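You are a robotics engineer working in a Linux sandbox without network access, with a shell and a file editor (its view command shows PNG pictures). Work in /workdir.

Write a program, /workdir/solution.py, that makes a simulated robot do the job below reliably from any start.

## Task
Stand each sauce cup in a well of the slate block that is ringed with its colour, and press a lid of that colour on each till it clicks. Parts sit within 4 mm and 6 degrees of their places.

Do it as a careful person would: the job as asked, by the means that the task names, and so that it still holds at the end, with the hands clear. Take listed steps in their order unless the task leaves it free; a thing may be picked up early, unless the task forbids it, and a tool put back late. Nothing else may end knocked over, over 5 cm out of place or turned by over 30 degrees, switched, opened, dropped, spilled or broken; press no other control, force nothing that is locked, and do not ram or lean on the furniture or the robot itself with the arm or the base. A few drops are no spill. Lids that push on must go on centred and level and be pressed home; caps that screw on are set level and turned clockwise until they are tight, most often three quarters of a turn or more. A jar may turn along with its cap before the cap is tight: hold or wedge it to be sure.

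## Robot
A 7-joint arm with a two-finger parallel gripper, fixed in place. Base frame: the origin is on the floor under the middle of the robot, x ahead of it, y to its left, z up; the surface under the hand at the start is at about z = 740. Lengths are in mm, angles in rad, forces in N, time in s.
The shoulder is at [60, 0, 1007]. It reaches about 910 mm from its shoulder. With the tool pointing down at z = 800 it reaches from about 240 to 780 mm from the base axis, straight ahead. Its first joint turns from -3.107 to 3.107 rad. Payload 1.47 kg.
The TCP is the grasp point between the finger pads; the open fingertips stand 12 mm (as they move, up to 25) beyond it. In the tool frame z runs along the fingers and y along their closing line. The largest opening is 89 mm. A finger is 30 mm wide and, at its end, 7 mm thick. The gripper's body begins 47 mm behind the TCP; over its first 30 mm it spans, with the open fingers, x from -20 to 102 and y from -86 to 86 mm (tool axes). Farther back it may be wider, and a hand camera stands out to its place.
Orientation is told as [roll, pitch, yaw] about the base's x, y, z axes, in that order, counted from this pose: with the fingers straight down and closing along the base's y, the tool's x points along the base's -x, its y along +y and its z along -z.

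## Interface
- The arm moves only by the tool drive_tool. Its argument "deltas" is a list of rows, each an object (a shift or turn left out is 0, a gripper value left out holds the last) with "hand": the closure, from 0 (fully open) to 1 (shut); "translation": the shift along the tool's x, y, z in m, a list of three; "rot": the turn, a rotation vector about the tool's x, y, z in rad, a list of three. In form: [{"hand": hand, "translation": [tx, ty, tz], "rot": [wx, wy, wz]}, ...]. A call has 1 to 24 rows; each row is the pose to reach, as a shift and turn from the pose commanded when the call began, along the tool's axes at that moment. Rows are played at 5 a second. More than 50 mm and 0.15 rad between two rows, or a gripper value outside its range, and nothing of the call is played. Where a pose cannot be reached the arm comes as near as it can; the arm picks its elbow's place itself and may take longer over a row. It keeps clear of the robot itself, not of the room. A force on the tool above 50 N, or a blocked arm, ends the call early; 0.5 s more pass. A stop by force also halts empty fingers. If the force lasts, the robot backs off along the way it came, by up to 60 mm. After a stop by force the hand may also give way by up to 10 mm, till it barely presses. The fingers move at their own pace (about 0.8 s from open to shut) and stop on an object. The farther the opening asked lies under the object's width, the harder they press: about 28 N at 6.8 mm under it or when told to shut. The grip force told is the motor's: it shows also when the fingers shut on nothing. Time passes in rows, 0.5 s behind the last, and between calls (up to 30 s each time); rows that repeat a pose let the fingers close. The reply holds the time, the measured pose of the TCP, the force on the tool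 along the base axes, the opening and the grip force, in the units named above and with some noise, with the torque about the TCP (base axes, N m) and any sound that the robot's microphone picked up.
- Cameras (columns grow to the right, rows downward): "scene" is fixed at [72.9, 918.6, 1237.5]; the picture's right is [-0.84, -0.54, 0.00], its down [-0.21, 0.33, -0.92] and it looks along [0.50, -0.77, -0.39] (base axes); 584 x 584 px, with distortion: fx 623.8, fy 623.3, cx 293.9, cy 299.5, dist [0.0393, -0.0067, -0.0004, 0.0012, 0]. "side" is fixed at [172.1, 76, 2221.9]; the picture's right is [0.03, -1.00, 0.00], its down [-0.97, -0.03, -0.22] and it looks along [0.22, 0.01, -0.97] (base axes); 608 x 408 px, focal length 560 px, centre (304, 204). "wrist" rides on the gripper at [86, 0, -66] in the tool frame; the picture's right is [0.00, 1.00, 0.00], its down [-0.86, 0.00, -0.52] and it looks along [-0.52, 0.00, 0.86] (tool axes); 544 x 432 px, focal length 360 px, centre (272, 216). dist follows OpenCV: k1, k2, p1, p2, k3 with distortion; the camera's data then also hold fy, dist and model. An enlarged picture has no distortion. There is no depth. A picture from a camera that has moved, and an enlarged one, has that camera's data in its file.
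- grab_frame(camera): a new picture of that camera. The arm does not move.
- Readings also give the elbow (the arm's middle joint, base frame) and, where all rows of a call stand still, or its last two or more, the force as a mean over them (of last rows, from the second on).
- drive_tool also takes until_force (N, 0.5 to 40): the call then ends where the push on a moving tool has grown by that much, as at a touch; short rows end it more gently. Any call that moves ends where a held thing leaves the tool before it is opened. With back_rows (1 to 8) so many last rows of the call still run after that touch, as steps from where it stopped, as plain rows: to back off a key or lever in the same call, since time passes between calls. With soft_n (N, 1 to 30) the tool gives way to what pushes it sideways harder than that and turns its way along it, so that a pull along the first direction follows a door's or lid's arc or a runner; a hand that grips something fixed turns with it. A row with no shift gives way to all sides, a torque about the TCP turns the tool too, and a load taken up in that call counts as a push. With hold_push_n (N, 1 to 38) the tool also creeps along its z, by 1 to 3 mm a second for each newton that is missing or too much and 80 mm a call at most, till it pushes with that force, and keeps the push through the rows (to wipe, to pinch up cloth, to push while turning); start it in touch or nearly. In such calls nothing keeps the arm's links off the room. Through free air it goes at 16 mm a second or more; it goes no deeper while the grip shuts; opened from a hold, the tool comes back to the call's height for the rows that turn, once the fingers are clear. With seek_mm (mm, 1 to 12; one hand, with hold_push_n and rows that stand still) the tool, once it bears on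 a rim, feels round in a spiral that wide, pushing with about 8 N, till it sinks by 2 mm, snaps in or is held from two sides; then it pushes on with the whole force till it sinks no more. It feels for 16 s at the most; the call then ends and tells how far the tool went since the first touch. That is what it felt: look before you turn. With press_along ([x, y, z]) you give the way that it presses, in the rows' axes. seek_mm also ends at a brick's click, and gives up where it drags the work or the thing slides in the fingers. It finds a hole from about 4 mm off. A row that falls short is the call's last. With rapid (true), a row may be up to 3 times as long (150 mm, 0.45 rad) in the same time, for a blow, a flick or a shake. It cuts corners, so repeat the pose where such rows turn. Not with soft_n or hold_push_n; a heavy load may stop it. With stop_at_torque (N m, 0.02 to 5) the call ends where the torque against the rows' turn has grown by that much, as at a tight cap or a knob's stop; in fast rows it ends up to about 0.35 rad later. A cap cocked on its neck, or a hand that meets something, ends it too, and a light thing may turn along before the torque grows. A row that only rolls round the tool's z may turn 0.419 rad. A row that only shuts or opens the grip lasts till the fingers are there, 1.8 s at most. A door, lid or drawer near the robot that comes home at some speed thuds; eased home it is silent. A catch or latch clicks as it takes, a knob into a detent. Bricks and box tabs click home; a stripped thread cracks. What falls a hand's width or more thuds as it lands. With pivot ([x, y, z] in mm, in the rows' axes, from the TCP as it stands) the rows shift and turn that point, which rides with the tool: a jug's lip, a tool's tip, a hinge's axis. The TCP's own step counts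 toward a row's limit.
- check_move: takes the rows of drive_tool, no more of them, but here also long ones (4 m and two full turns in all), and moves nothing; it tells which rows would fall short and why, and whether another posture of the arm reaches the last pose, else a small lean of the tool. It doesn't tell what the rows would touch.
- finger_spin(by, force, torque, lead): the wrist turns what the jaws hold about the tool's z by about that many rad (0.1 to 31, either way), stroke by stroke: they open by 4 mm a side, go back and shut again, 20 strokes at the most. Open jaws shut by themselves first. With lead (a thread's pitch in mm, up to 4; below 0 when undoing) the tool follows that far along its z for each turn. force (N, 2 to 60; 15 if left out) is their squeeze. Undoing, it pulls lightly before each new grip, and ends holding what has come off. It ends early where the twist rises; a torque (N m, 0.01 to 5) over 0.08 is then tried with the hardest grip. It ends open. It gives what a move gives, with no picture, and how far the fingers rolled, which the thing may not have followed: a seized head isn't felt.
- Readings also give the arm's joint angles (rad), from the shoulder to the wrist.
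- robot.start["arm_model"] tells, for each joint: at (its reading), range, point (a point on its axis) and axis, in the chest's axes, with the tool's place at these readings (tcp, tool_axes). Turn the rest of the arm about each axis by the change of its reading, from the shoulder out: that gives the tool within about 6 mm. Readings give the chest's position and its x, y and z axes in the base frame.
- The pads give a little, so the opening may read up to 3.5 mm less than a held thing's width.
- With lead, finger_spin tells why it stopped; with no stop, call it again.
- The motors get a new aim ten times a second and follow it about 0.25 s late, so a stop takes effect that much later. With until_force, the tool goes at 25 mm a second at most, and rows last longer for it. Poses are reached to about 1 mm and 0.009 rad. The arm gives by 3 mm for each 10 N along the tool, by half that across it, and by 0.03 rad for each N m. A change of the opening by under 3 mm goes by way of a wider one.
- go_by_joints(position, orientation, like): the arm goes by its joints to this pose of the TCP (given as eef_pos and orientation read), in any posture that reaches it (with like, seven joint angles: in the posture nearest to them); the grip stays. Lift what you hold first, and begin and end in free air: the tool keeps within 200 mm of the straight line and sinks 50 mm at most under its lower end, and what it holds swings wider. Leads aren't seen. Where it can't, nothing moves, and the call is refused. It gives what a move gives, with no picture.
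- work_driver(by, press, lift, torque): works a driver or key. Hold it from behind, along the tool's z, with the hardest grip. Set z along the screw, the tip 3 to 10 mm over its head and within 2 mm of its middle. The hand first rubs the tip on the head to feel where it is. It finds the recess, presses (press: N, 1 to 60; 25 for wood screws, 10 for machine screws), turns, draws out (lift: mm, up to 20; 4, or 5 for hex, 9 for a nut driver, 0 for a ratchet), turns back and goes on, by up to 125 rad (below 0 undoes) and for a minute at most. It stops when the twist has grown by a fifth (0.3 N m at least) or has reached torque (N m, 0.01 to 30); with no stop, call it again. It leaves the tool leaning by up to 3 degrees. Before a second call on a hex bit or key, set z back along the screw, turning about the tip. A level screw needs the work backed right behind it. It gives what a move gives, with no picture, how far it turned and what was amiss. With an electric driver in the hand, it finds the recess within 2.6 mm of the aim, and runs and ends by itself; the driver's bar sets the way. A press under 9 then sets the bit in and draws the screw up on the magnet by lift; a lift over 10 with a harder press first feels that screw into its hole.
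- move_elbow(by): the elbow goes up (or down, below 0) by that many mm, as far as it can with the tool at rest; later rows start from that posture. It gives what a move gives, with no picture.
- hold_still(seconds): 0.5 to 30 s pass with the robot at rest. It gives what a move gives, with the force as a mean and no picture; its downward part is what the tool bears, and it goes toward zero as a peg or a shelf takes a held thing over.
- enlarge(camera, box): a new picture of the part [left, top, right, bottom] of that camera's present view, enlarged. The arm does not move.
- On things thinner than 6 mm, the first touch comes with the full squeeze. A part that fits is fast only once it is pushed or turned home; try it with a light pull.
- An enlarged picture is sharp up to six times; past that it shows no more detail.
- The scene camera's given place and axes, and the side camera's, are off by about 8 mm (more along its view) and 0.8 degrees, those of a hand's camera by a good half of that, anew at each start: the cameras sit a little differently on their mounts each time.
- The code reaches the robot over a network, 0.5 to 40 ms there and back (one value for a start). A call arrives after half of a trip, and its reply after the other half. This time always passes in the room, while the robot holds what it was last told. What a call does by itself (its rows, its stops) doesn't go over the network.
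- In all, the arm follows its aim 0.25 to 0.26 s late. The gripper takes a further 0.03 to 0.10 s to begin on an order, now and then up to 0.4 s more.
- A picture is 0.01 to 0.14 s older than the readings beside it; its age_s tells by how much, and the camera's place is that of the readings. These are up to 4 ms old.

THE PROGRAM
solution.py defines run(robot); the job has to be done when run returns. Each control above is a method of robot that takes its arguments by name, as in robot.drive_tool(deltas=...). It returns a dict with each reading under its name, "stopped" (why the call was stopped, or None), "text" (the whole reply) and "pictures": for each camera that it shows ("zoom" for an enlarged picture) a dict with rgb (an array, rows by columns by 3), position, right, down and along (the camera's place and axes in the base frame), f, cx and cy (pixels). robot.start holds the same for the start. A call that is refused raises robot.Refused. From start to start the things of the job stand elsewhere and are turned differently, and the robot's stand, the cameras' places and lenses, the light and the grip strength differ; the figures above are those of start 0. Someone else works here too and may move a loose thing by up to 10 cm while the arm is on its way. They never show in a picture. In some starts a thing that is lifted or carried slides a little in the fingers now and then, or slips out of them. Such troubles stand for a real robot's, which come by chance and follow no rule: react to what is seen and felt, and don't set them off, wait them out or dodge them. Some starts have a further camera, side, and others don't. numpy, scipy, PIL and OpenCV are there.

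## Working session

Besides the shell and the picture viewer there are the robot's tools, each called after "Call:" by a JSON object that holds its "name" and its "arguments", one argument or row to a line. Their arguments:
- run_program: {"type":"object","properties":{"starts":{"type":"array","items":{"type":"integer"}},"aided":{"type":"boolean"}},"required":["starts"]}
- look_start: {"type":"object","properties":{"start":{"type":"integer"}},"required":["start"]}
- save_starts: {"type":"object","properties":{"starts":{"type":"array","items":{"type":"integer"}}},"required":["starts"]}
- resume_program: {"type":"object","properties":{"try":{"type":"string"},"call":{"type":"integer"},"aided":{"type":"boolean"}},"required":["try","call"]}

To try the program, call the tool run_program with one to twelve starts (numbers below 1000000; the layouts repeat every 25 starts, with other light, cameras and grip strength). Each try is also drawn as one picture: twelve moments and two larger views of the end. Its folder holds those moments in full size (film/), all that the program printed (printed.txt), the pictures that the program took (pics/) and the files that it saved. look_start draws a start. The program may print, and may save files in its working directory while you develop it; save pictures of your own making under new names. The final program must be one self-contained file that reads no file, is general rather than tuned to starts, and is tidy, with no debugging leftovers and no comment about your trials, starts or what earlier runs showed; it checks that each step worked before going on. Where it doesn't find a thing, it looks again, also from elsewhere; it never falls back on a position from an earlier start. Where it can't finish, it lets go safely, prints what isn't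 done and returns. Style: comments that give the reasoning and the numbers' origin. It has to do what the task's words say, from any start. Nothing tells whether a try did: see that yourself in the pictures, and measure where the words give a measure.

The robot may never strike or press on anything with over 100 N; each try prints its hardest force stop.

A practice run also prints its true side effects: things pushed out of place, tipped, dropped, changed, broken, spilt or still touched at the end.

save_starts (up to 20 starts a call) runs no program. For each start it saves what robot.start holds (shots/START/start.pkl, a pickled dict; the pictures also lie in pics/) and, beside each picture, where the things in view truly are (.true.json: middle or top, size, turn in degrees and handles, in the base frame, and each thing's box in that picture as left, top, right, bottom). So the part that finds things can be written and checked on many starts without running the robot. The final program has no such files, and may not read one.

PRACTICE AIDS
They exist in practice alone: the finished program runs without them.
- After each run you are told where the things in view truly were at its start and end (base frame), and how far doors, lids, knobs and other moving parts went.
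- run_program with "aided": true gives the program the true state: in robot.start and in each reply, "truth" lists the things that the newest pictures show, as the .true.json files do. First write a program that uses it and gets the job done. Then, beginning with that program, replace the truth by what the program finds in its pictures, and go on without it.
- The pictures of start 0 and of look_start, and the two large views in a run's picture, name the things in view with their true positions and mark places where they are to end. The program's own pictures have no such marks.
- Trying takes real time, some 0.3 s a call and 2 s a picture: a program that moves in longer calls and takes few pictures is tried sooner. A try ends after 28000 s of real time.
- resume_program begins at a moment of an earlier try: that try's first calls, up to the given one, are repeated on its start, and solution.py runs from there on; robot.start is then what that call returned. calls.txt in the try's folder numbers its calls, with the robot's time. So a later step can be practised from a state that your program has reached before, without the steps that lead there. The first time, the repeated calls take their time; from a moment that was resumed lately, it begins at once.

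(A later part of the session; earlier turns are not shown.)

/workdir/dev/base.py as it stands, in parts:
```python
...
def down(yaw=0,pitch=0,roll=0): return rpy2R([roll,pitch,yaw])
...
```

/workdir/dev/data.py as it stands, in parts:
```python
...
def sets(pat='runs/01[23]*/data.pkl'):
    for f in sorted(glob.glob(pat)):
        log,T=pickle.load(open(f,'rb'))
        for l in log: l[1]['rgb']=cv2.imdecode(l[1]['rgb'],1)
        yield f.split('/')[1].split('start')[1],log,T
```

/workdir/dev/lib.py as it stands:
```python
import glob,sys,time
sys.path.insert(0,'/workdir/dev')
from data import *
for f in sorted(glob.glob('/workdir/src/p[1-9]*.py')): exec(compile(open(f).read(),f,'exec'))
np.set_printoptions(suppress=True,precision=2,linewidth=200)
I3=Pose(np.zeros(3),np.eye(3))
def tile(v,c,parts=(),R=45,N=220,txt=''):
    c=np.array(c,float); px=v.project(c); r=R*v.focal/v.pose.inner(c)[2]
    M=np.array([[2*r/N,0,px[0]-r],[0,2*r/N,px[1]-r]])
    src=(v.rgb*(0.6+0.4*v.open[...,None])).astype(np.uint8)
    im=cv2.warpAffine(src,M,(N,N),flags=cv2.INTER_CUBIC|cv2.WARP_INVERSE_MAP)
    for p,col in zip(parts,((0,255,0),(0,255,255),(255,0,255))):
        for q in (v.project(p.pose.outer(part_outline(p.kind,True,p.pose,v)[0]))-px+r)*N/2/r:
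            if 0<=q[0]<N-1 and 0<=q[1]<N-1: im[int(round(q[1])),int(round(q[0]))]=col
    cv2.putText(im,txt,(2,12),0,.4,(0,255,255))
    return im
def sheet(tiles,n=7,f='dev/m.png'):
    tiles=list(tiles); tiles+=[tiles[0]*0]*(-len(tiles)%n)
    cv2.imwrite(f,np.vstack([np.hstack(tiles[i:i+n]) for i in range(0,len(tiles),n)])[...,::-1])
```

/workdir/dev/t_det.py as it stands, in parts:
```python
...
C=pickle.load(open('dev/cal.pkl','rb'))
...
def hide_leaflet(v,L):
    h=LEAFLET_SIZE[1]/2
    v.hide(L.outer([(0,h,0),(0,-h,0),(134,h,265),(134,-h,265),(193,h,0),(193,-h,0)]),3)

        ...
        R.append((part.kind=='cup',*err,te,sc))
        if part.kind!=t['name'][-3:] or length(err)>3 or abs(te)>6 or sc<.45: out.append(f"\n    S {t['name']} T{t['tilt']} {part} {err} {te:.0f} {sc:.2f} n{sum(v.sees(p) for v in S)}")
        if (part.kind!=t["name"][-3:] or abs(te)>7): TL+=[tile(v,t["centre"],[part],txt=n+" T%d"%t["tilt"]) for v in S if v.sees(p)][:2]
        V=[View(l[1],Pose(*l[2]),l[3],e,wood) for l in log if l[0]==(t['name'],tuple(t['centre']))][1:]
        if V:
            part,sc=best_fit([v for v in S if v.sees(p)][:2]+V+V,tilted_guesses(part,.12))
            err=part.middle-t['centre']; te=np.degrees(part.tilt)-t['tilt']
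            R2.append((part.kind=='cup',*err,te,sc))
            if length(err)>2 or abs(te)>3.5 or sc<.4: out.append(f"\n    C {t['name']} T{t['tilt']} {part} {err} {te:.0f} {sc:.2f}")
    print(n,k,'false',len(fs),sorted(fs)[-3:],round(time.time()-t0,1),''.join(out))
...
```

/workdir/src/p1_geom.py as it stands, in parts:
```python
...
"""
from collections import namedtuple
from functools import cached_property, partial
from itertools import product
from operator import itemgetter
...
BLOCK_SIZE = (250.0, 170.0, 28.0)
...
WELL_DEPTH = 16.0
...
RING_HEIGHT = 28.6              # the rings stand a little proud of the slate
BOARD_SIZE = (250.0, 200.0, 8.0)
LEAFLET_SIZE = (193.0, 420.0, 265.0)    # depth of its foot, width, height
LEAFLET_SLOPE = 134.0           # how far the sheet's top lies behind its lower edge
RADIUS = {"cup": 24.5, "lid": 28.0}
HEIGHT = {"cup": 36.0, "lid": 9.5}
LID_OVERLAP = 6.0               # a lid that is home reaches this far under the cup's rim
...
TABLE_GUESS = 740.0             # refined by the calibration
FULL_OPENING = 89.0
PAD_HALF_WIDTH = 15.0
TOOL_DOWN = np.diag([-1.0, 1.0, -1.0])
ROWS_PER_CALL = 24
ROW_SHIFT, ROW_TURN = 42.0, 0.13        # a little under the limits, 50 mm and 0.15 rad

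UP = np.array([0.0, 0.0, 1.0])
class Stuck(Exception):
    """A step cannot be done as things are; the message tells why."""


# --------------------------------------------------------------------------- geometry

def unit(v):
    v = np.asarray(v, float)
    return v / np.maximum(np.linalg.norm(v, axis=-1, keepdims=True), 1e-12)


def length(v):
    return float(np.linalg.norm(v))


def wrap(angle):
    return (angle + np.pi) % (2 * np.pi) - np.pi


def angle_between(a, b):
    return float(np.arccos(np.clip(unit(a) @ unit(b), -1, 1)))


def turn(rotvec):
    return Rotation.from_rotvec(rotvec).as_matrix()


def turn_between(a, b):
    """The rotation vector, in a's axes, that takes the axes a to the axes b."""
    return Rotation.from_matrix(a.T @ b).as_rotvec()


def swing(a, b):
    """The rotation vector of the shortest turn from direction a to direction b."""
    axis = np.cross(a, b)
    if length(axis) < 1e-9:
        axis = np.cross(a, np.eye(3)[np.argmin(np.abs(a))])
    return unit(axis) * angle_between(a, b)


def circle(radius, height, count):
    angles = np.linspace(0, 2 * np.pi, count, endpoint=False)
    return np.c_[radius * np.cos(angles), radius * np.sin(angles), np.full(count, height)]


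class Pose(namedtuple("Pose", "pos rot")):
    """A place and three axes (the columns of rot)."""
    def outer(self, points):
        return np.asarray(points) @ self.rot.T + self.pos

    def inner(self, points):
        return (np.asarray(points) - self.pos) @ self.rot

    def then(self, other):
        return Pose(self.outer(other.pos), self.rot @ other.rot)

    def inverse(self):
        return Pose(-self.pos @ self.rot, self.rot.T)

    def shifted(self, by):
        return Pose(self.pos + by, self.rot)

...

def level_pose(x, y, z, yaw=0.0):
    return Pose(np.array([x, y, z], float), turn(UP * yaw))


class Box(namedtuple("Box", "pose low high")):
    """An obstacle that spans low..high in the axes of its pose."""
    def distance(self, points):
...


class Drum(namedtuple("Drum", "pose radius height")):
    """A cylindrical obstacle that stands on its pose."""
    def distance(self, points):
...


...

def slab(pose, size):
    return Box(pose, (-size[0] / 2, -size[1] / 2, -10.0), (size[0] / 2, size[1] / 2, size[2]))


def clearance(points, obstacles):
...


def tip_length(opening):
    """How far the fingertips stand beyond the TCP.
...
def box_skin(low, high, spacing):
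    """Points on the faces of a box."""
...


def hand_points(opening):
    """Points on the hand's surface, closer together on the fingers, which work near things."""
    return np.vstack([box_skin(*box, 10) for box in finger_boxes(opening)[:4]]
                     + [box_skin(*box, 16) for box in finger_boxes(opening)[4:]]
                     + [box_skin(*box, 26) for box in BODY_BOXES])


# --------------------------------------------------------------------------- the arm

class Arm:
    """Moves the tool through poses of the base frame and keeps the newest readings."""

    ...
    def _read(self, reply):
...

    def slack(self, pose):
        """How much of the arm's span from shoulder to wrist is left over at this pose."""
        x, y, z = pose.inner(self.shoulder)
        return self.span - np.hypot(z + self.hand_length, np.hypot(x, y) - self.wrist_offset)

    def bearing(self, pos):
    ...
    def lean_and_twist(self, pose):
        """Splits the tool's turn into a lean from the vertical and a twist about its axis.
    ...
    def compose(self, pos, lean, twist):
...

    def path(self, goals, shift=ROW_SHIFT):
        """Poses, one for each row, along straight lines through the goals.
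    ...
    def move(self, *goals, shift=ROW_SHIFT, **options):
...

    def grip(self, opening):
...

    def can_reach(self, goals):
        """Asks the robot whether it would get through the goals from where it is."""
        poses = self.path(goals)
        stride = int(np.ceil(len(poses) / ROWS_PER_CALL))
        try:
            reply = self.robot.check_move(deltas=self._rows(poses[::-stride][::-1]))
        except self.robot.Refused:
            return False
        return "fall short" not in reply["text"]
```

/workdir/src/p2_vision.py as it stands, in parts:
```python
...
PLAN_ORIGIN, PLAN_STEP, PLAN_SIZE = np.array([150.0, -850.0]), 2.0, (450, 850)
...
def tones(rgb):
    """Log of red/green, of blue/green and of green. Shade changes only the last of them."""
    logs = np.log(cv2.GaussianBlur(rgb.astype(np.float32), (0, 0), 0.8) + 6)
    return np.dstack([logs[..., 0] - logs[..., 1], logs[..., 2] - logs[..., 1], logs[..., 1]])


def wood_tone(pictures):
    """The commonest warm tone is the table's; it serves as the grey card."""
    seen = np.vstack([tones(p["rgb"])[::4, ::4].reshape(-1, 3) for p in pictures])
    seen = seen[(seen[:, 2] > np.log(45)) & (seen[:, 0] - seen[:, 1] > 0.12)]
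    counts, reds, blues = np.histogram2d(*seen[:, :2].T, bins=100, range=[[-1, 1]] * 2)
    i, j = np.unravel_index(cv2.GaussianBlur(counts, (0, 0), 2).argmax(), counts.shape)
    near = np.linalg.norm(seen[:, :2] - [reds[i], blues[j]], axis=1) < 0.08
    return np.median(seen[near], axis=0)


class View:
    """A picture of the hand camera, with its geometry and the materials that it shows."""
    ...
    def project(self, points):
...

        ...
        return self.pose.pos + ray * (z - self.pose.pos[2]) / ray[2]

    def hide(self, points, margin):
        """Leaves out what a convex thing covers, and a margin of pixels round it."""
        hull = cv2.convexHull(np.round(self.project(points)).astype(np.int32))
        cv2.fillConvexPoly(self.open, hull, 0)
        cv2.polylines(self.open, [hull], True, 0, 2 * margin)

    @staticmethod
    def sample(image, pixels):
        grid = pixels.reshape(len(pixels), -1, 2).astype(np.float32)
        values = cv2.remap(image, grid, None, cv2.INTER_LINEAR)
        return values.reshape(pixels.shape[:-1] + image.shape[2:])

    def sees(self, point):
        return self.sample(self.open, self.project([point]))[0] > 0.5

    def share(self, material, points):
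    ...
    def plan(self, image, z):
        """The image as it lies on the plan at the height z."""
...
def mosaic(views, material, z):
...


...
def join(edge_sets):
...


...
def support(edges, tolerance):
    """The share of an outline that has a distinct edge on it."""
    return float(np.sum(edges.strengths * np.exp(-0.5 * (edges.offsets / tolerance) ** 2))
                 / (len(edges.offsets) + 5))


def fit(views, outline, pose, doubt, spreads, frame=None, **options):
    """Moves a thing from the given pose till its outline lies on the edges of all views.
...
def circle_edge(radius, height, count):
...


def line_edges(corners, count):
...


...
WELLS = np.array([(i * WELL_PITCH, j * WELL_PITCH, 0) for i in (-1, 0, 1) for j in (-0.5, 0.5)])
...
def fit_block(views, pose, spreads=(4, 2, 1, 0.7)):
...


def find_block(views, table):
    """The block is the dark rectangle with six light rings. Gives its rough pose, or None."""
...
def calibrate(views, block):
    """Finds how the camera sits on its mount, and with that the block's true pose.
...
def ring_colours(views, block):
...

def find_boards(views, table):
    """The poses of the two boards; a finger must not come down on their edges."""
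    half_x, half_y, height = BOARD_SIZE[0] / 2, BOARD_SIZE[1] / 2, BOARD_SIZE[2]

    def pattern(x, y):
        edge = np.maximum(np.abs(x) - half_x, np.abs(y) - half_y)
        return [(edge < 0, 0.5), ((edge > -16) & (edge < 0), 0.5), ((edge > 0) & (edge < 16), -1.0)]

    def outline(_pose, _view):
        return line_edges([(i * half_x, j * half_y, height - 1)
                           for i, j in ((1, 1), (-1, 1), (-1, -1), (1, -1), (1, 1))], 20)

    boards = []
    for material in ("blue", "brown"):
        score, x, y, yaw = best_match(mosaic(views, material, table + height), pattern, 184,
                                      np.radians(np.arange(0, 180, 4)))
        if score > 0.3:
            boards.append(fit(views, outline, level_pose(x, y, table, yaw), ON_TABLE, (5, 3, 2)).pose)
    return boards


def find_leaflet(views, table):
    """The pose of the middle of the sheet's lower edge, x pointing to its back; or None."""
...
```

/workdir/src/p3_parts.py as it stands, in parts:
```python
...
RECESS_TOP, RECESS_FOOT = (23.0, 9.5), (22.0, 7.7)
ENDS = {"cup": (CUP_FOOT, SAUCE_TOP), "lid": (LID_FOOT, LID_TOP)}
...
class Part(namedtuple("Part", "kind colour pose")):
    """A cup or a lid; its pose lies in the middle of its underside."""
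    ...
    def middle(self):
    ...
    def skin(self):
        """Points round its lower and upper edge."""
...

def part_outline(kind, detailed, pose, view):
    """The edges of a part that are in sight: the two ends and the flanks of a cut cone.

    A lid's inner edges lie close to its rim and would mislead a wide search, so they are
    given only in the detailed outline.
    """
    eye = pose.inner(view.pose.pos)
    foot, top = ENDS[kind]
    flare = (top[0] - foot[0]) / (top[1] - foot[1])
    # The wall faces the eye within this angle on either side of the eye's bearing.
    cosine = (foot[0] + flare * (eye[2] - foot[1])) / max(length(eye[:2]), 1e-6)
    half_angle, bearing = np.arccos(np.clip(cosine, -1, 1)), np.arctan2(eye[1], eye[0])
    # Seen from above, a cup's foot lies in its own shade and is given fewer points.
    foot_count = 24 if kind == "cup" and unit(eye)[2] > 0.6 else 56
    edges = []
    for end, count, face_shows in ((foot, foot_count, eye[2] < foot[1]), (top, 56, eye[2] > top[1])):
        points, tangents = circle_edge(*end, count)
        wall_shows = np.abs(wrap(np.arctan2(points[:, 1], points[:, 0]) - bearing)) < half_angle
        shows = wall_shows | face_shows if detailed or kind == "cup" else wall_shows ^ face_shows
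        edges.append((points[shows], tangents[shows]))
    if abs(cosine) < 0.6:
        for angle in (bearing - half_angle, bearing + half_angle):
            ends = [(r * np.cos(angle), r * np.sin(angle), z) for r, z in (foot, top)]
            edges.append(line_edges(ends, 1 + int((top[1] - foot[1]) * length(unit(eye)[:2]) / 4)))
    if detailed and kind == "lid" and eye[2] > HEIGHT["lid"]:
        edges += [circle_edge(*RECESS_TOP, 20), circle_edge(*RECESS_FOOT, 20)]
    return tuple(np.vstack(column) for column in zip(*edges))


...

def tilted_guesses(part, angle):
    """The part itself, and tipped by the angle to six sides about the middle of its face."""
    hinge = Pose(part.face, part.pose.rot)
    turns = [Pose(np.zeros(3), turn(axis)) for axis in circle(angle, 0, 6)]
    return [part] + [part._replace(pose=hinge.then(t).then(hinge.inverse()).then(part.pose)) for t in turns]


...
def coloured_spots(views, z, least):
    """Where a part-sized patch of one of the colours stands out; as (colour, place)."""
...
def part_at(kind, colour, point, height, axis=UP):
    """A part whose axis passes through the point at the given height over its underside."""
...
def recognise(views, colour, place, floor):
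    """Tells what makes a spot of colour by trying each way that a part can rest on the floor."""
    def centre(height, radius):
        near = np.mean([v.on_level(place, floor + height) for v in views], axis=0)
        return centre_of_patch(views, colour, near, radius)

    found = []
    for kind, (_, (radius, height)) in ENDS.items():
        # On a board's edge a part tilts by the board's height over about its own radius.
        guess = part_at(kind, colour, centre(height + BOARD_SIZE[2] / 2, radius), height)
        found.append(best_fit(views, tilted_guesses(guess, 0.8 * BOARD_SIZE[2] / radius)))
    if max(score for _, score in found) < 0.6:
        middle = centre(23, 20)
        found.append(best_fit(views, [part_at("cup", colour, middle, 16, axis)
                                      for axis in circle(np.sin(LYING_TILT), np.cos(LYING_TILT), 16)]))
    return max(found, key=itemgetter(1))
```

```bash
cd /workdir && python3 - <<'E'
s=open('src/p3_parts.py').read()
a=s.index("def part_outline"); b=s.index("def tilted_guesses")
s=s[:a]+'''def part_outline(kind, detail, pose, view):
    """The edges of a part that are in sight: the two ends and the flanks of a cut cone.

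    Edges that run close together mislead a wide search, so detail picks "face" (the top's
    edge), "silhouette" or "all".
    """
    foot, top = ENDS[kind]
    if detail == "face":
        return circle_edge(*top, 56)
    eye = pose.inner(view.pose.pos)
    flare = (top[0] - foot[0]) / (top[1] - foot[1])
    # The wall faces the eye within this angle on either side of the eye's bearing.
    cosine = (foot[0] + flare * (eye[2] - foot[1])) / max(length(eye[:2]), 1e-6)
    half_angle, bearing = np.arccos(np.clip(cosine, -1, 1)), np.arctan2(eye[1], eye[0])
    # Seen from above, the foot lies in the part's own shade and is given fewer points.
    foot_count = 20 if detail == "all" and unit(eye)[2] > 0.6 else 56
    edges = []
    for end, count, face_shows in ((foot, foot_count, eye[2] < foot[1]), (top, 56, eye[2] > top[1])):
        points, tangents = circle_edge(*end, count)
        wall_shows = np.abs(wrap(np.arctan2(points[:, 1], points[:, 0]) - bearing)) < half_angle
        shows = wall_shows | face_shows if detail == "all" else wall_shows ^ face_shows
        edges.append((points[shows], tangents[shows]))
    if abs(cosine) < 0.6:
        for angle in (bearing - half_angle, bearing + half_angle):
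            ends = [(r * np.cos(angle), r * np.sin(angle), z) for r, z in (foot, top)]
            edges.append(line_edges(ends, 1 + int((top[1] - foot[1]) * length(unit(eye)[:2]) / 4)))
    if detail == "all" and kind == "lid" and eye[2] > HEIGHT["lid"]:
        edges += [circle_edge(*RECESS_TOP, 28), circle_edge(*RECESS_FOOT, 28)]
    return tuple(np.vstack(column) for column in zip(*edges))


def fit_part(views, part, detail, spreads, doubt=(10, 10, 4, 0.15, 0.15, 0.15), axes=np.eye(3)):
    """Fits a part to the views; gives its new self and the share of its outline that shows.

    It turns about the middle of its top face, whose place the pictures tell best.
    """
    pose, score = fit(views, partial(part_outline, part.kind, detail), part.pose, np.array(doubt),
                      spreads, Pose(part.face, axes))
    return part._replace(pose=pose), score


def best_fit(views, guesses, **freedom):
    """Fits each guess roughly and then in detail; gives the winner and its score."""
    pixel = np.mean([length(v.pose.pos - guesses[0].face) / v.focal for v in views])
    rough = []
    for guess in guesses:
        # A pale wall takes on the table's hue and leaves the face to stand out; a deep
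        # colour shows as a silhouette.
        for detail in ("all" if guess.kind == "cup" else "silhouette", "face"):
            part, _ = fit_part(views, guess, detail, (5, 3, 2), **freedom)
            if all(length(part.face - p.face) > 0.7 or angle_between(part.pose.axis, p.pose.axis) > 0.03
                   for p in rough):
                rough.append(part)
    finest = np.clip(pixel, 0.6, 1.5)
    return max((fit_part(views, part, "all", (1.5, 1.5, 1, finest, finest), **freedom) for part in rough),
               key=itemgetter(1))


'''+s[b:]
s=s.replace('''        # On a board's edge a part tilts by the board's height over about its own radius.
''','').replace("best_fit(views, tilted_guesses(guess, 0.8 * BOARD_SIZE[2] / radius))","best_fit(views, [guess])")
open('src/p3_parts.py','w').write(s)
s=open('src/p2_vision.py').read()
s=s.replace('''    """The share of an outline that has a distinct edge on it."""
    return float(np.sum(edges.strengths * np.exp(-0.5 * (edges.offsets / tolerance) ** 2))
                 / (len(edges.offsets) + 5))''','''    """The share of an outline that has a distinct edge on it. A few points prove little."""
    return float(np.sum(edges.strengths * np.exp(-0.5 * (edges.offsets / tolerance) ** 2))
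                 / max(len(edges.offsets), 50))''')
open('src/p2_vision.py','w').write(s)
s=open('dev/t_det.py').read()
s=s.replace("(t['name'],tuple(t['centre']))][1:]","(t['name'],tuple(t['centre']))]").replace("best_fit([v for v in S if v.sees(p)][:2]+V+V,tilted_guesses(part,.12))","best_fit(V,tilted_guesses(part,.2))")
s=s.replace("length(err)>3 or abs(te)>6 or sc<.45","length(err)>6 or abs(te)>13 or sc<.5")
import re
s=re.sub(r"        if \(part.kind!=t\[\"name\"\].*\n","",s)
s=s.replace("if length(err)>2 or abs(te)>3.5 or sc<.4: out","if length(err)>(2 if n!='116' else 5) or abs(te)>3 or sc<.4: TL+=[tile(v,t['centre'],[part],txt=n+' T%d'%t['tilt']) for v in V]; out")
open('dev/t_det.py','w').write(s)
E
python3 dev/t_det.py | head -70
```

```text
1 12 false 8 [0.79, 0.85, 0.86] 6.9 
    S mustard sauce cup T0 yellow cup [-1.5   3.85 -4.46] 20 0.70 n2
    C tartar sauce cup T0 cream cup [-0.51 -0.43 -2.66] 2 0.64
    C cream cup lid T0 cream lid [ 0.9  -0.56  2.06] 2 0.63
    C tartar sauce cup T81 cream cup [ 0.23 -1.94 -0.52] 1 0.64
12 12 false 1 [0.3] 3.6 
    S red cup lid T0 red lid [ 1.63 -0.43 -5.88] 9 0.58 n2
102 12 false 12 [0.46, 0.78, 0.87] 7.1 
103 12 false 15 [0.67, 0.78, 0.8] 10.2 
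106 12 false 7 [0.76, 0.76, 0.8] 6.7 
107 12 false 10 [0.4, 0.55, 0.78] 7.0 
108 12 false 7 [0.36, 0.5, 0.77] 8.6 
    C tartar sauce cup T15 cream cup [-1.21 -1.93  0.84] 2 0.34
    C tartar sauce cup T15 cream cup [ 0.25  1.52 -1.72] -1 0.69
    S red cup lid T0 red lid [ 0.93 -0.52 -6.1 ] 7 0.55 n3
110 12 false 15 [0.73, 0.78, 0.85] 8.4 
112 12 false 8 [0.32, 0.33, 0.7] 6.3 
116 12 false 14 [0.69, 0.75, 0.91] 10.3 
    C tartar sauce cup T0 cream cup [ 0.27 -0.09  3.11] 3 0.67
    S cream cup lid T0 cream lid [-2.62  2.04  6.32] 3 0.43 n3
    S cream cup lid T0 cream lid [0.09 1.32 3.6 ] 3 0.48 n3
117 12 false 17 [0.73, 0.77, 0.77] 9.4 
120 11 false 19 [0.78, 0.8, 0.87] 11.3 
121 12 false 15 [0.75, 0.77, 0.85] 8.4 
122 12 false 13 [0.74, 0.79, 0.85] 10.4 
[ 0.   -0.12  0.03 -1.15  3.02  0.65] [0.   0.76 0.64 2.25 3.93 0.08]
[ 1.   -0.16  0.13 -0.12  2.26  0.81] [0.   0.78 0.83 1.48 3.41 0.08]
[ 0.   -0.07  0.02  0.11  0.63  0.79] [0.   0.45 0.4  0.59 0.36 0.06]
[ 1.   -0.12 -0.02  0.02  0.77  0.79] [0.   0.43 0.62 0.78 0.76 0.07]
```

```bash
cd /workdir && cat > dev/t_fp.py <<'E'
from t_det import *
TL=[]
for n,log,T in sets('runs/013*1[12][027]/data.pkl'):
    wood,e,b,L=C[n]; e=Pose(*e); L=Pose(*L); z=b[0][2]
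    S=[View(l[1],Pose(*l[2]),l[3],e,wood) for l in log[:5]]
    for v in S: hide_leaflet(v,L)
    P=[t for t in T if t['name'].endswith(('sauce cup','cup lid'))]
    sp=list(coloured_spots(S,762,.42)); o=[]
    for t in P:
        if min(length((t['centre']-p)[:2]) for c,p in sp)>25: print(n,t); TL+=[tile(v,t['centre'],R=90,txt='miss') for v in S if v.sees(t['centre'])]
    for c,p in sp:
        if min(length((t['centre']-p)[:2]) for t in P)>25: o.append(c[0]+str(p[:2].astype(int)))
    print(n,*o)
    if n=='120':
        seen=sum(v.plan(v.open,762) for v in S)[...,None]
        im=(sum(v.plan(v.rgb*v.open[...,None],762) for v in S)/np.maximum(seen,.5)).astype(np.uint8).transpose(1,0,2)[::-1,::-1]
        cv2.imwrite('dev/m.png',cv2.resize(im[...,::-1],None,fx=1.5,fy=1.5))
E
python3 dev/t_fp.py
```

```text
110 c[ 188 -564] c[1000 -320] c[988 256] c[990 384] c[992 340] c[990 306] c[576 800] c[576 704] c[756 696] c[662 704] c[ 378 -790] c[ 592 -792] c[ 994 -354] c[574 766] c[628 702]
112 c[ 990 -324] c[1004 -114] c[ 188 -550] c[ 998 -154] c[ 982 -242] c[ 986 -358] c[ 986 -290] c[ 816 -596]
117 c[ 188 -566] c[990 392] c[774 698] c[988 282] c[732 696] c[ 988 -390] c[576 814] c[990 316] c[576 702] c[ 602 -790] c[ 370 -790] c[988 358] c[664 704] c[ 988 -308] c[ 990 -356] c[576 778] c[ 568 -792]
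120 {'name': 'mustard sauce cup', 'centre': [349.0, 158.0, 758.0], 'size': [49.0, 49.0, 36.0], 'yaw': 110.0, 'tilt': 0, 'foot_top_z': [740.0, 776.0]}
120 c[ 190 -568] c[992 192] c[ 994 -328] c[778 696] c[988 252] c[988 390] c[ 994 -410] c[574 814] c[576 702] c[742 692] c[668 702] c[ 372 -792] c[ 606 -794] c[990 322] c[986 286] c[986 356] c[ 992 -362] c[250 630] c[576 780]
122 c[ 998 -320] c[766 698] c[ 992 -396] c[580 814] c[580 704] c[ 360 -790] c[ 602 -792] c[674 704] c[996 378] c[998 294] c[998 330] c[ 994 -362] c[ 192 -594] c[582 780]
```

View /workdir/dev/m.png

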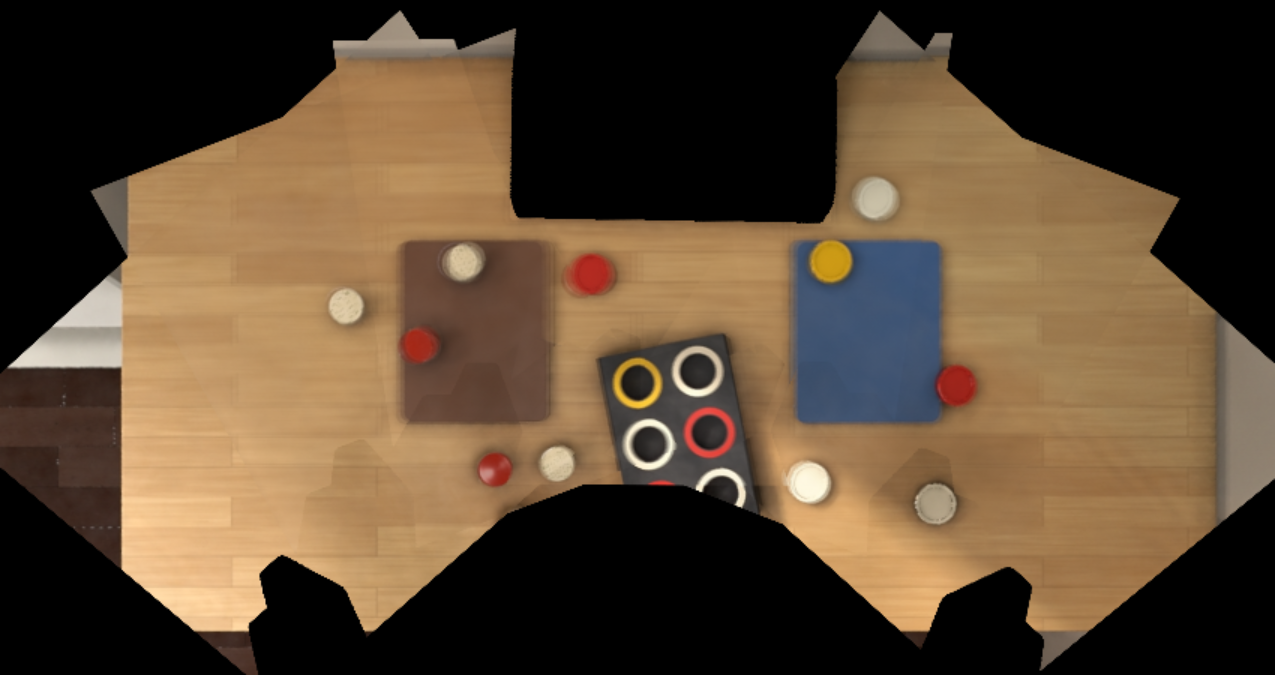

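```bash
cd /workdir && python3 - <<'E'
s=open('src/p1_geom.py').read()
s=s.replace('''from collections import namedtuple
from functools import cached_property, partial''','''from collections import namedtuple
from copy import copy
from functools import cached_property, lru_cache, partial''')
s=s.replace('''def level_pose(x, y, z, yaw=0.0):
    return Pose(np.array([x, y, z], float), turn(UP * yaw))
''','''def level_pose(x=0.0, y=0.0, z=0.0, yaw=0.0):
    return Pose(np.array([x, y, z], float), turn(UP * yaw))
''')
s=s.replace('''def slab(pose, size):
    return Box(pose, (-size[0] / 2, -size[1] / 2, -10.0), (size[0] / 2, size[1] / 2, size[2]))
''','''def slab(pose, size, margin=0.0):
    """A box that stands on its pose, wider all round by the margin."""
    half_x, half_y = size[0] / 2 + margin, size[1] / 2 + margin
    return Box(pose, (-half_x, -half_y, -500.0), (half_x, half_y, size[2]))
''')
s=s.replace('''def hand_points(opening):''','''@lru_cache(maxsize=None)
def hand_points(opening):''')
s=s.replace('''    def slack(self, pose):
        """How much of the arm's span from shoulder to wrist is left over at this pose."""
        x, y, z = pose.inner(self.shoulder)
        return self.span - np.hypot(z + self.hand_length, np.hypot(x, y) - self.wrist_offset)
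''','''    def wrist(self, pose):
        """The wrist joint lies behind the tool and off its axis, on the shoulder's side."""
        side = unit(pose.inner(self.shoulder)[:2])
        return pose.outer(np.r_[side * self.wrist_offset, -self.hand_length])

    def slack(self, pose):
        """How much of the arm's span from shoulder to wrist is left over at this pose."""
        return self.span - length(self.wrist(pose) - self.shoulder)

    def room(self, pose, points, obstacles):
        """How far the wrist, and the points that ride with the tool, keep from the obstacles."""
        return clearance(np.vstack([pose.outer(points), self.wrist(pose) + WRIST_BALL]), obstacles)
''')
s=s.replace('''

# --------------------------------------------------------------------------- the arm
''','''

WRIST_BALL = 55 * unit(box_skin((-1, -1, -1), (1, 1, 1), 1))


# --------------------------------------------------------------------------- the arm
''')
s=s.replace('''    def can_reach(self''','''    def rest(self):
        self._read(self.robot.hold_still(seconds=0.5))

    def can_reach(self''')
open('src/p1_geom.py','w').write(s)

s=open('src/p2_vision.py').read()
s=s.replace('''def wood_tone(pictures):''','''def wood_tone(views):''').replace('''tones(p["rgb"])[::4, ::4].reshape(-1, 3) for p in pictures''','''tones(v.rgb)[::4, ::4].reshape(-1, 3) for v in views''')
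s=s.replace("cv2.GaussianBlur(rgb.astype(np.float32), (0, 0), 0.8)","cv2.GaussianBlur(rgb, (0, 0), 0.8)")
s=s.replace('''    @staticmethod
    def sample''','''    def without(self, parts):
        """The same view, less what the parts cover."""
        view = copy(self)
        view.open = self.open.copy()
        for part in parts:
            if self.pose.inner(part.skin)[:, 2].min() > 20:
                view.hide(part.skin, 3)
        return view

    @staticmethod
    def sample''')
s=s.replace('''    def sees(self, point):
        return self.sample(self.open, self.project([point]))[0] > 0.5
''','''    def sees(self, points):
        """The share of the points that are in sight."""
        return float(np.mean(self.sample(self.open, self.project(np.atleast_2d(points))) > 0.5))
''')
s=s.replace('''def find_boards(views''','''def find_tabletop(views, table):
    """The outline round all the wood in sight, as points (x, y); beyond lie floor and wall."""
    seen = sum(v.plan(v.open, table) for v in views) > 0.5
    wood = seen & (sum(mosaic(views, m, table) for m in views[0].materials) < 0.3)
    cells = cv2.findNonZero(cv2.morphologyEx(np.uint8(wood), cv2.MORPH_OPEN, np.ones((15, 15))))
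    return np.float32(PLAN_ORIGIN + cv2.convexHull(cells)[:, 0] * PLAN_STEP)


def find_boards(views''')
open('src/p2_vision.py','w').write(s)
E
cat > src/p4_scene.py <<'E'


# --------------------------------------------------------------------------- what stands where

SURE = 0.5              # true fits show 0.6 to 0.9 of their outline, false ones under 0.4
CLUTTER_HEIGHT = 57.0   # the tallest that a part gets: a cup that lies on a board
SEAT_HEIGHT = {"cup": BLOCK_SIZE[2] - WELL_DEPTH,
               "lid": BLOCK_SIZE[2] - WELL_DEPTH + HEIGHT["cup"] - LID_OVERLAP}
MOST_OFFSET, MOST_TILT = 4.0, np.radians(6)     # from the task


class Scene:
    """What is known of the table and the things on it."""

    def __init__(self):
        self.table = TABLE_GUESS
        self.tabletop = self.block = self.leaflet = None
        self.boards = []
        self.rings = []         # the colour of each well
        self.loose = []         # the parts that are not in their places yet
        self.placed = {}        # (kind, well): the part's pose in the block's axes

    def seat(self, kind, well):
        """Where a part belongs. A cup has play in its well, so a lid's place follows the cup."""
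        x, y, _ = self.placed["cup", well].pos if kind == "lid" else WELLS[well]
        return self.block.then(level_pose(x, y, SEAT_HEIGHT[kind]))

    def placed_part(self, kind, well):
        return Part(kind, self.rings[well], self.block.then(self.placed[kind, well]))

    def all_parts(self):
        return self.loose + [self.placed_part(*key) for key in self.placed]

    def open_wells(self, kind, colour=None):
        """The wells that wait for such a part."""
        return [well for well, ring in enumerate(self.rings)
                if colour in (None, ring) and (kind, well) not in self.placed
                and (kind == "cup" or ("cup", well) in self.placed)]

    def sits_in(self, part, well):
        return (length(part.pose.pos - self.seat(part.kind, well).pos) < MOST_OFFSET
                and part.tilt < MOST_TILT)

    def note_placed(self, part, well):
        x, y, _ = self.block.inner(part.face)
        self.placed[part.kind, well] = level_pose(x, y, SEAT_HEIGHT[part.kind])

    def forget(self, part):
        self.loose = [other for other in self.loose if other is not part]

    def within_table(self, place):
        """How far a place lies within the table's edge."""
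        return cv2.pointPolygonTest(self.tabletop, (float(place[0]), float(place[1])), True)

    def mask_leaflet(self, view):
        """The leaflet shows printed cups and lids, which must not be taken for real ones."""
        if self.leaflet is not None:
            depth, width, height = LEAFLET_SIZE
            profile = np.vstack([np.linspace((0, 0), (LEAFLET_SLOPE, height), 12), (depth, 0)])
            points = self.leaflet.outer([(x, y, z) for x, z in profile
                                         for y in np.linspace(-width / 2, width / 2, 12)])
            points = points[view.pose.inner(points)[:, 2] > 20]
            if len(points):
                view.hide(points, 3)

    def _bounds(self, floor, margin):
        """The table up to that height over it, and the leaflet with the stand behind it."""
        bounds = [slab(level_pose(z=self.table), (4000, 4000, floor))]
        if self.leaflet is not None:
            depth, width, height = LEAFLET_SIZE
            sheet = self.leaflet.then(Pose(np.zeros(3), turn([0, np.arctan2(LEAFLET_SLOPE, height), 0])))
            bounds.append(Box(sheet, (-margin, -width / 2 - margin, -margin),
                              (depth, width / 2 + margin, np.hypot(LEAFLET_SLOPE, height) + margin)))
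        return bounds

    def airspace(self):
        """The obstacles on the way. Parts get moved unseen, so any spot may hold one."""
        return self._bounds(CLUTTER_HEIGHT, 6)

    def obstacles(self, margin, but=None):
        """All that stands about, wider by the margin."""
        return (self._bounds(0, margin + 5) + [slab(self.block, BLOCK_SIZE, margin)]
                + [slab(board, BOARD_SIZE, margin / 2) for board in self.boards]
                + [Drum(p.pose, RADIUS[p.kind] + margin, HEIGHT[p.kind])
                   for p in self.all_parts() if p is not but])

    def track_block(self, views, held=()):
        """Measures the block afresh, also where it has been moved; tells whether it was found."""
        views = [v.without(held) for v in views]
        found = fit_block([v.without(self.all_parts()) for v in views], self.block)
        if found.score < SURE:
            rough = find_block(views, self.table)
            if rough is None:
                return False
            # The block looks the same after a half turn, but nobody is taken to turn it so far.
            if rough.rot[:, 0] @ self.block.rot[:, 0] < 0:
                rough = rough.then(level_pose(yaw=np.pi))
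            found = fit_block(views, rough)
            # Cups and lids hide a third of the rings, and this fit could not leave that out.
            if found.score < 0.7 * SURE:
                return False
        self.block = found.pose
        return True

    def take_stock(self, views, least=0.42):
        """Brings the list of loose parts up to date wherever the views show the table.

        Parts give spots of 0.7 and more; least keeps out those of the rings, about 0.35.
        """
        def showing(points):
            return sorted((v for v in views if v.sees(points) > 0.6), key=lambda v: -v.sees(points))[:3]

        known, self.loose = self.loose, []
        for part in known:
            if not showing(part.skin):
                self.loose.append(part)
                continue
            self._enter(*best_fit(showing(part.skin), tilted_guesses(part, 0.2)))
        for colour, place in coloured_spots(views, self.table + 22, least):
            seen_by = showing(place + circle(RADIUS["cup"], 0, 12))
            if not seen_by or self.within_table(place) < 10:
                continue
            if not seen_by[0].without(self.all_parts()).sees(place):
                continue
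            floors = [self.table]
            if clearance([place], [slab(self.block, BLOCK_SIZE)]) < 20:
                floors += [self.table + BLOCK_SIZE[2], self.table + SEAT_HEIGHT["lid"] + LID_OVERLAP]
            self._enter(*max((recognise(seen_by, colour, place, floor) for floor in floors), key=itemgetter(1)))

    def _enter(self, part, score):
        """Lists a part, unless its fit is poor, sinks into the table or doubles another."""
        sunk = self.table - part.skin[:, 2].min()
        if score < SURE or sunk > 10 or any(
                other.kind == part.kind and length(other.middle - part.middle) < HEIGHT[part.kind] * 0.8
                for other in self.all_parts()):
            return
        wells = [w for w in self.open_wells("cup", part.colour) if part.kind == "cup" and self.sits_in(part, w)]
        if wells:
            self.note_placed(part, wells[0])
        else:
            self.loose.append(part._replace(pose=part.pose.shifted(UP * max(sunk, 0))))
E
cat > src/p5_plan.py <<'E'


# --------------------------------------------------------------------------- choosing poses

MOST_TWIST = 2.15       # with the elbow swung out, the last joint is then near its stop
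HEADROOM = 12.0         # kept from all obstacles on the way; long moves arrive up to 4 mm off
# The pads bear on the widest circle and reach so far below it. That leaves their lowest
# corner 1.5 mm over a lid's underside, and 7 mm over the block at a cup in its well.
GRIP_HEIGHT = {"cup": HEIGHT["cup"], "lid": LID_TOP[1]}
GRIP_DEPTH = {"cup": 12.0, "lid": 6.9}
RELEASE_GAP = 5.0       # on each side of a part that is let go

Hold = namedtuple("Hold", "pose opening hover way")


def grip_pose(kind, azimuth, pitch):
    """The tool's pose in a part's axes: closing across it, and pitched about that line.

    A pitched pad hangs down by one corner, so the hold moves toward that corner.
    """
    depth, sin = GRIP_DEPTH[kind], max(abs(np.sin(pitch)), 1e-6)
    from_side = min(PAD_HALF_WIDTH, depth / 2 / sin)
    from_tip = min(depth, (depth - from_side * sin) / max(np.cos(pitch), 1e-6))
    rot = turn(UP * azimuth) @ turn([0, pitch, 0]) @ TOOL_DOWN
    touch = [np.sign(pitch) * (from_side - PAD_HALF_WIDTH), 0, tip_length(2 * RADIUS[kind]) - from_tip]
    return Pose(UP * GRIP_HEIGHT[kind] - rot @ touch, rot)


def way_out(pose):
    """The steepest way up on which the pads pass what stands between them."""
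    return unit(UP - pose.rot[:, 1] * pose.rot[2, 1])


class Planner:
    """Finds poses that are in reach and clear of everything, and the ways to them."""

    def __init__(self, arm, scene):
        self.arm, self.scene = arm, scene

    def strain(self, pose):
        """A cost for leaning, twisting and stretching; infinite where the arm cannot go."""
        lean, twist = self.arm.lean_and_twist(pose)
        slack = self.arm.slack(pose)
        if abs(twist) > MOST_TWIST or slack < 3 or length(lean) > 1.3:
            return np.inf
        return 0.8 * length(lean) ** 2 + 0.04 * twist ** 2 + 0.8 * max(0, 1 - slack / 25) ** 2

    def hover(self, pose, points):
        """The pose drawn back till the points are clear of all that stands on the table."""
        out = way_out(pose)
        lack = self.scene.table + CLUTTER_HEIGHT + HEADROOM - pose.outer(points)[:, 2].min()
        return pose.shifted(out * max(lack, 0) / out[2])

    def way_to(self, goal, points, then=()):
        """Poses that lead to the goal, straight if possible, else higher and nearer the robot."""
        arm, airspace = self.arm, self.scene.airspace()
        need = min(HEADROOM, *(arm.room(p, points, airspace) for p in (arm.pose, goal))) - 3
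        for pull, rise in ((0, 0), (0, 25), (70, 25), (140, 50), (240, 100)):
            detour = [p.shifted([-np.clip(p.pos[0] - 450, 0, pull), 0, rise]) for p in (arm.pose, goal)]
            way = detour + [goal] if rise else [goal]
            if (all(arm.slack(p) > 0 and arm.room(p, points, airspace) > need for p in arm.path(way, 25))
                    and arm.can_reach(way + list(then))):
                return way
        return None

    def _first_clear(self, options, kind, riding=np.zeros((0, 3)), but=None):
        """The cheapest of the options (cost, pose, opening, margin) that can be carried out.

        The fingers must be clear both open and on the part, there and on the way down.
        """
        ranked = sorted(((cost + self.strain(pose), pose, *rest) for cost, pose, *rest in options),
                        key=itemgetter(0))
        refusals = 0
        for cost, pose, opening, margin in ranked:
            if cost == np.inf or refusals == 8:
                break
            obstacles = self.scene.obstacles(margin, but)
            points = np.vstack([hand_points(opening), hand_points(2 * RADIUS[kind])])
            hover = self.hover(pose, np.vstack([points, riding]))
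            if all(self.arm.room(pose.shifted((hover.pos - pose.pos) * share), points, obstacles) > 0.3
                   for share in (0, 0.15, 0.4, 1)):
                way = self.way_to(hover, np.vstack([points, riding]), [pose])
                if way:
                    return Hold(pose, opening, hover, way)
                refusals += 1
        return None

    def to_grip(self, part):
        """A hold on the part, along its axis where reach and neighbours allow."""
        pitches = [0, 8, 16, 24, 31, 38, 45, 52]
        if part.tilt > 1:
            pitches += [60, 75, 90, 105, 120]
        options = []
        for azimuth, pitch in product(np.radians(range(0, 360, 15)),
                                      np.radians(pitches + [-p for p in pitches[1:]])):
            pose = part.pose.then(grip_pose(part.kind, azimuth, pitch))
            # Pitched below zero, the camera would hang low over the block.
            cost = (0.3 * abs(pitch) + pitch ** 2) * (2 if pitch < 0 else 1)
            # Where it is tight: less opening, less margin, and at last a shallower hold.
            for extra, gap, margin, rise in ((0, 8, 5, 0), (0.3, 5, 2.5, 0.5), (1, 3, 0.5, 1.5)):
                options.append((cost + extra, pose.shifted(UP * rise), 2 * (RADIUS[part.kind] + gap), margin))
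        return self._first_clear(options, part.kind, but=part)

    def to_put(self, held, target):
        """A hold that brings the held part to the target, turned about the vertical at will."""
        options = []
        now = self.arm.pose.then(held.pose)
        aligned = turn(swing(now.axis, target.axis)) @ now.rot
        for yaw, (extra, margin) in product(np.radians(range(-180, 180, 15)), ((0, 3), (0.5, 0))):
            pose = Pose(target.pos, turn(UP * yaw) @ aligned).then(held.pose.inverse())
            options.append((extra + 0.1 * abs(yaw), pose, 2 * (RADIUS[held.kind] + RELEASE_GAP), margin))
        return self._first_clear(options, held.kind, held.skin)

    def free_spots(self):
        """Places on the bare table with room round them, well within reach; the best first."""
        spots = np.array([self.arm.shoulder * [1, 1, 0] + [r * np.cos(b), r * np.sin(b), self.scene.table]
                          for r in range(340, 600, 30) for b in np.radians(range(-66, 67, 4))])
        room = np.min([o.distance(spots + UP * 4) for o in self.scene.obstacles(0)[1:]]
                      + [[self.scene.within_table(spot) - 30 for spot in spots]], axis=0)
        merit = np.minimum(room, 100) - 0.05 * np.linalg.norm(spots - self.arm.pose.pos, axis=1)
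        return [spots[i] for i in np.argsort(-merit) if room[i] > 45]

    def to_see(self, target, distance, points, unlike=None, twist=None):
        """The way to a pose whose camera faces the target, from another side than the view unlike."""
        arm = self.arm
        outward = turn(UP * arm.bearing(target))
        options = []
        for ahead, aside, turned, farther in product((0, 0.3, 0.6, 0.9, 1.2), (0, -0.35, 0.35),
                                                     np.linspace(-2, 2, 9), (0, 70)):
            rot = arm.compose(target, outward @ [aside, -ahead, 0], turned).rot
            along = rot @ CAMERA_ALONG
            pose = Pose(target - along * (distance + farther) - rot @ CAMERA_PLACE, rot)
            # Flatter than 50 degrees, neighbours hide the target; two views need 25 degrees
            # between them to tell heights.
            if angle_between(along, -UP) > 0.87 or unlike and angle_between(along, unlike.pose.axis) < 0.44:
                continue
            effort = 0.2 * length(turn_between(arm.pose.rot, rot)) if twist is None else abs(turned - twist)
            options.append((self.strain(pose) + effort + farther / 100, pose))
        airspace = self.scene.airspace()
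        clear = (pose for cost, pose in sorted(options, key=itemgetter(0))
                 if cost < np.inf and arm.room(pose, points, airspace) > HEADROOM
                 and clearance(np.linspace(pose.outer(CAMERA_PLACE), target, 12)[:-2], airspace[1:]) > 25)
        return next(filter(None, (self.way_to(pose, points) for pose in islice(clear, 8))), None)
E
cat > src/p6_job.py <<'E'


# --------------------------------------------------------------------------- the job

SETBACKS = 14           # allowed for all cups together, and again for the lids
TOUCH = 4.0             # ten times the noise of the force reading
SNAP_PUSH = 16.0        # lids click at 11 to 13 N; the pads begin to slide at about 15 N
FIRM_PUSH = 25.0


class Job:
    def __init__(self, robot):
        self.robot = robot
        self.arm = Arm(robot)
        self.scene = Scene()
        self.planner = Planner(self.arm, self.scene)
        self.mount_error = level_pose()
        self.wood = None
        self.held = None        # the part in the fingers, with its pose in the tool's axes
        self.surveys = 0

    # ---- moving

    def load(self):
        """The points that ride with the tool."""
        points = hand_points(round(self.arm.opening))
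        return points if self.held is None else np.vstack([points, self.held.skin])

    def carried(self):
        """The held part where it is now."""
        return self.held._replace(pose=self.arm.pose.then(self.held.pose))

    def check_hold(self):
        """Pads give by up to 3.5 mm; with less opening than that, the part has gone."""
        if self.held is not None and self.arm.opening < 2 * RADIUS[self.held.kind] - 8:
            part, self.held = self.carried(), None
            self.scene.loose.append(part._replace(pose=level_pose(*part.middle[:2], self.scene.table)))
            raise Stuck(f"the {part} is not in the fingers")

    def go(self, *way, **options):
        if not self.arm.move(*way, **options):
            why = self.arm.stopped
            self.arm.rest()
            self.check_hold()
            raise Stuck(f"the arm was stopped: {why}")
        self.check_hold()

    def feel(self, goal, force, shift):
        """Creeps toward the goal by so much a row; tells whether something stopped it."""
        stopped = not self.arm.move(goal, shift=shift, until_force=force)
        self.check_hold()
        return stopped

    def rise(self):
        hover = self.planner.hover(self.arm.pose, self.load())
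        if length(hover.pos - self.arm.pose.pos) > 4:
            self.go(hover, shift=15)

    def let_go(self, opening):
        part, self.held = self.carried(), None
        self.arm.grip(opening)
        return part

    # ---- looking

    def look(self):
        """A picture is up to 0.14 s older than its pose, so the arm comes to rest first."""
        self.arm.rest()
        picture = self.robot.grab_frame(camera="wrist")["pictures"]["wrist"]
        view = View(picture, self.arm.pose, self.arm.opening, self.mount_error, self.wood)
        self.scene.mask_leaflet(view)
        return view

    def look_at(self, target, distance, twists=(None, None)):
        """Views of the target from several sides. Empty fingers open wide, out of the picture."""
        views = []
        for twist in twists:
            way = self.planner.to_see(target, distance, self.load(), views[-1] if views else None, twist)
            if way:
                self.go(*way, opening=None if self.held else FULL_OPENING)
                views.append(self.look())
        if not views:
            raise Stuck("no pose in reach shows the place")
        return views

    def survey(self):
        """Views of the whole table from 500 mm over it, on a far and a near arc.

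        The tool stays above the leaflet's top. Every other survey looks from between the
        stations of the last, and from lower down.
        """
        arm, other = self.arm, self.surveys % 2
        self.surveys += 1
        far = [(b, 490, 42) for b in ((55, 33, 11, -11, -33, -55) if other else (42, 21, 0, -21, -42))]
        near = [(b, 410, 24) for b in ((-54, -18, 18, 54) if other else (-36, 0, 36))]
        side = 1 if arm.pose.pos[1] > 0 else -1
        views = []
        for bearing, reach, lean in far + near:
            outward = turn(UP * side * np.radians(bearing))
            pos = arm.shoulder * [1, 1, 0] + outward @ [reach, 0, self.scene.table + 390 - 60 * other]
            way = self.planner.way_to(arm.compose(pos, outward @ [0, -np.radians(lean), 0], 0), self.load())
            if way:
                self.go(*way, opening=None if self.held else FULL_OPENING)
                views.append(self.look())
        if not views:
            raise Stuck("the arm cannot get up over the table")
        return views

    def get_to_know(self):
        """Calibrates the camera and finds everything on the table."""
        scene, views = self.scene, []
        while (scene.block is None or scene.leaflet is None) and self.surveys < 2:
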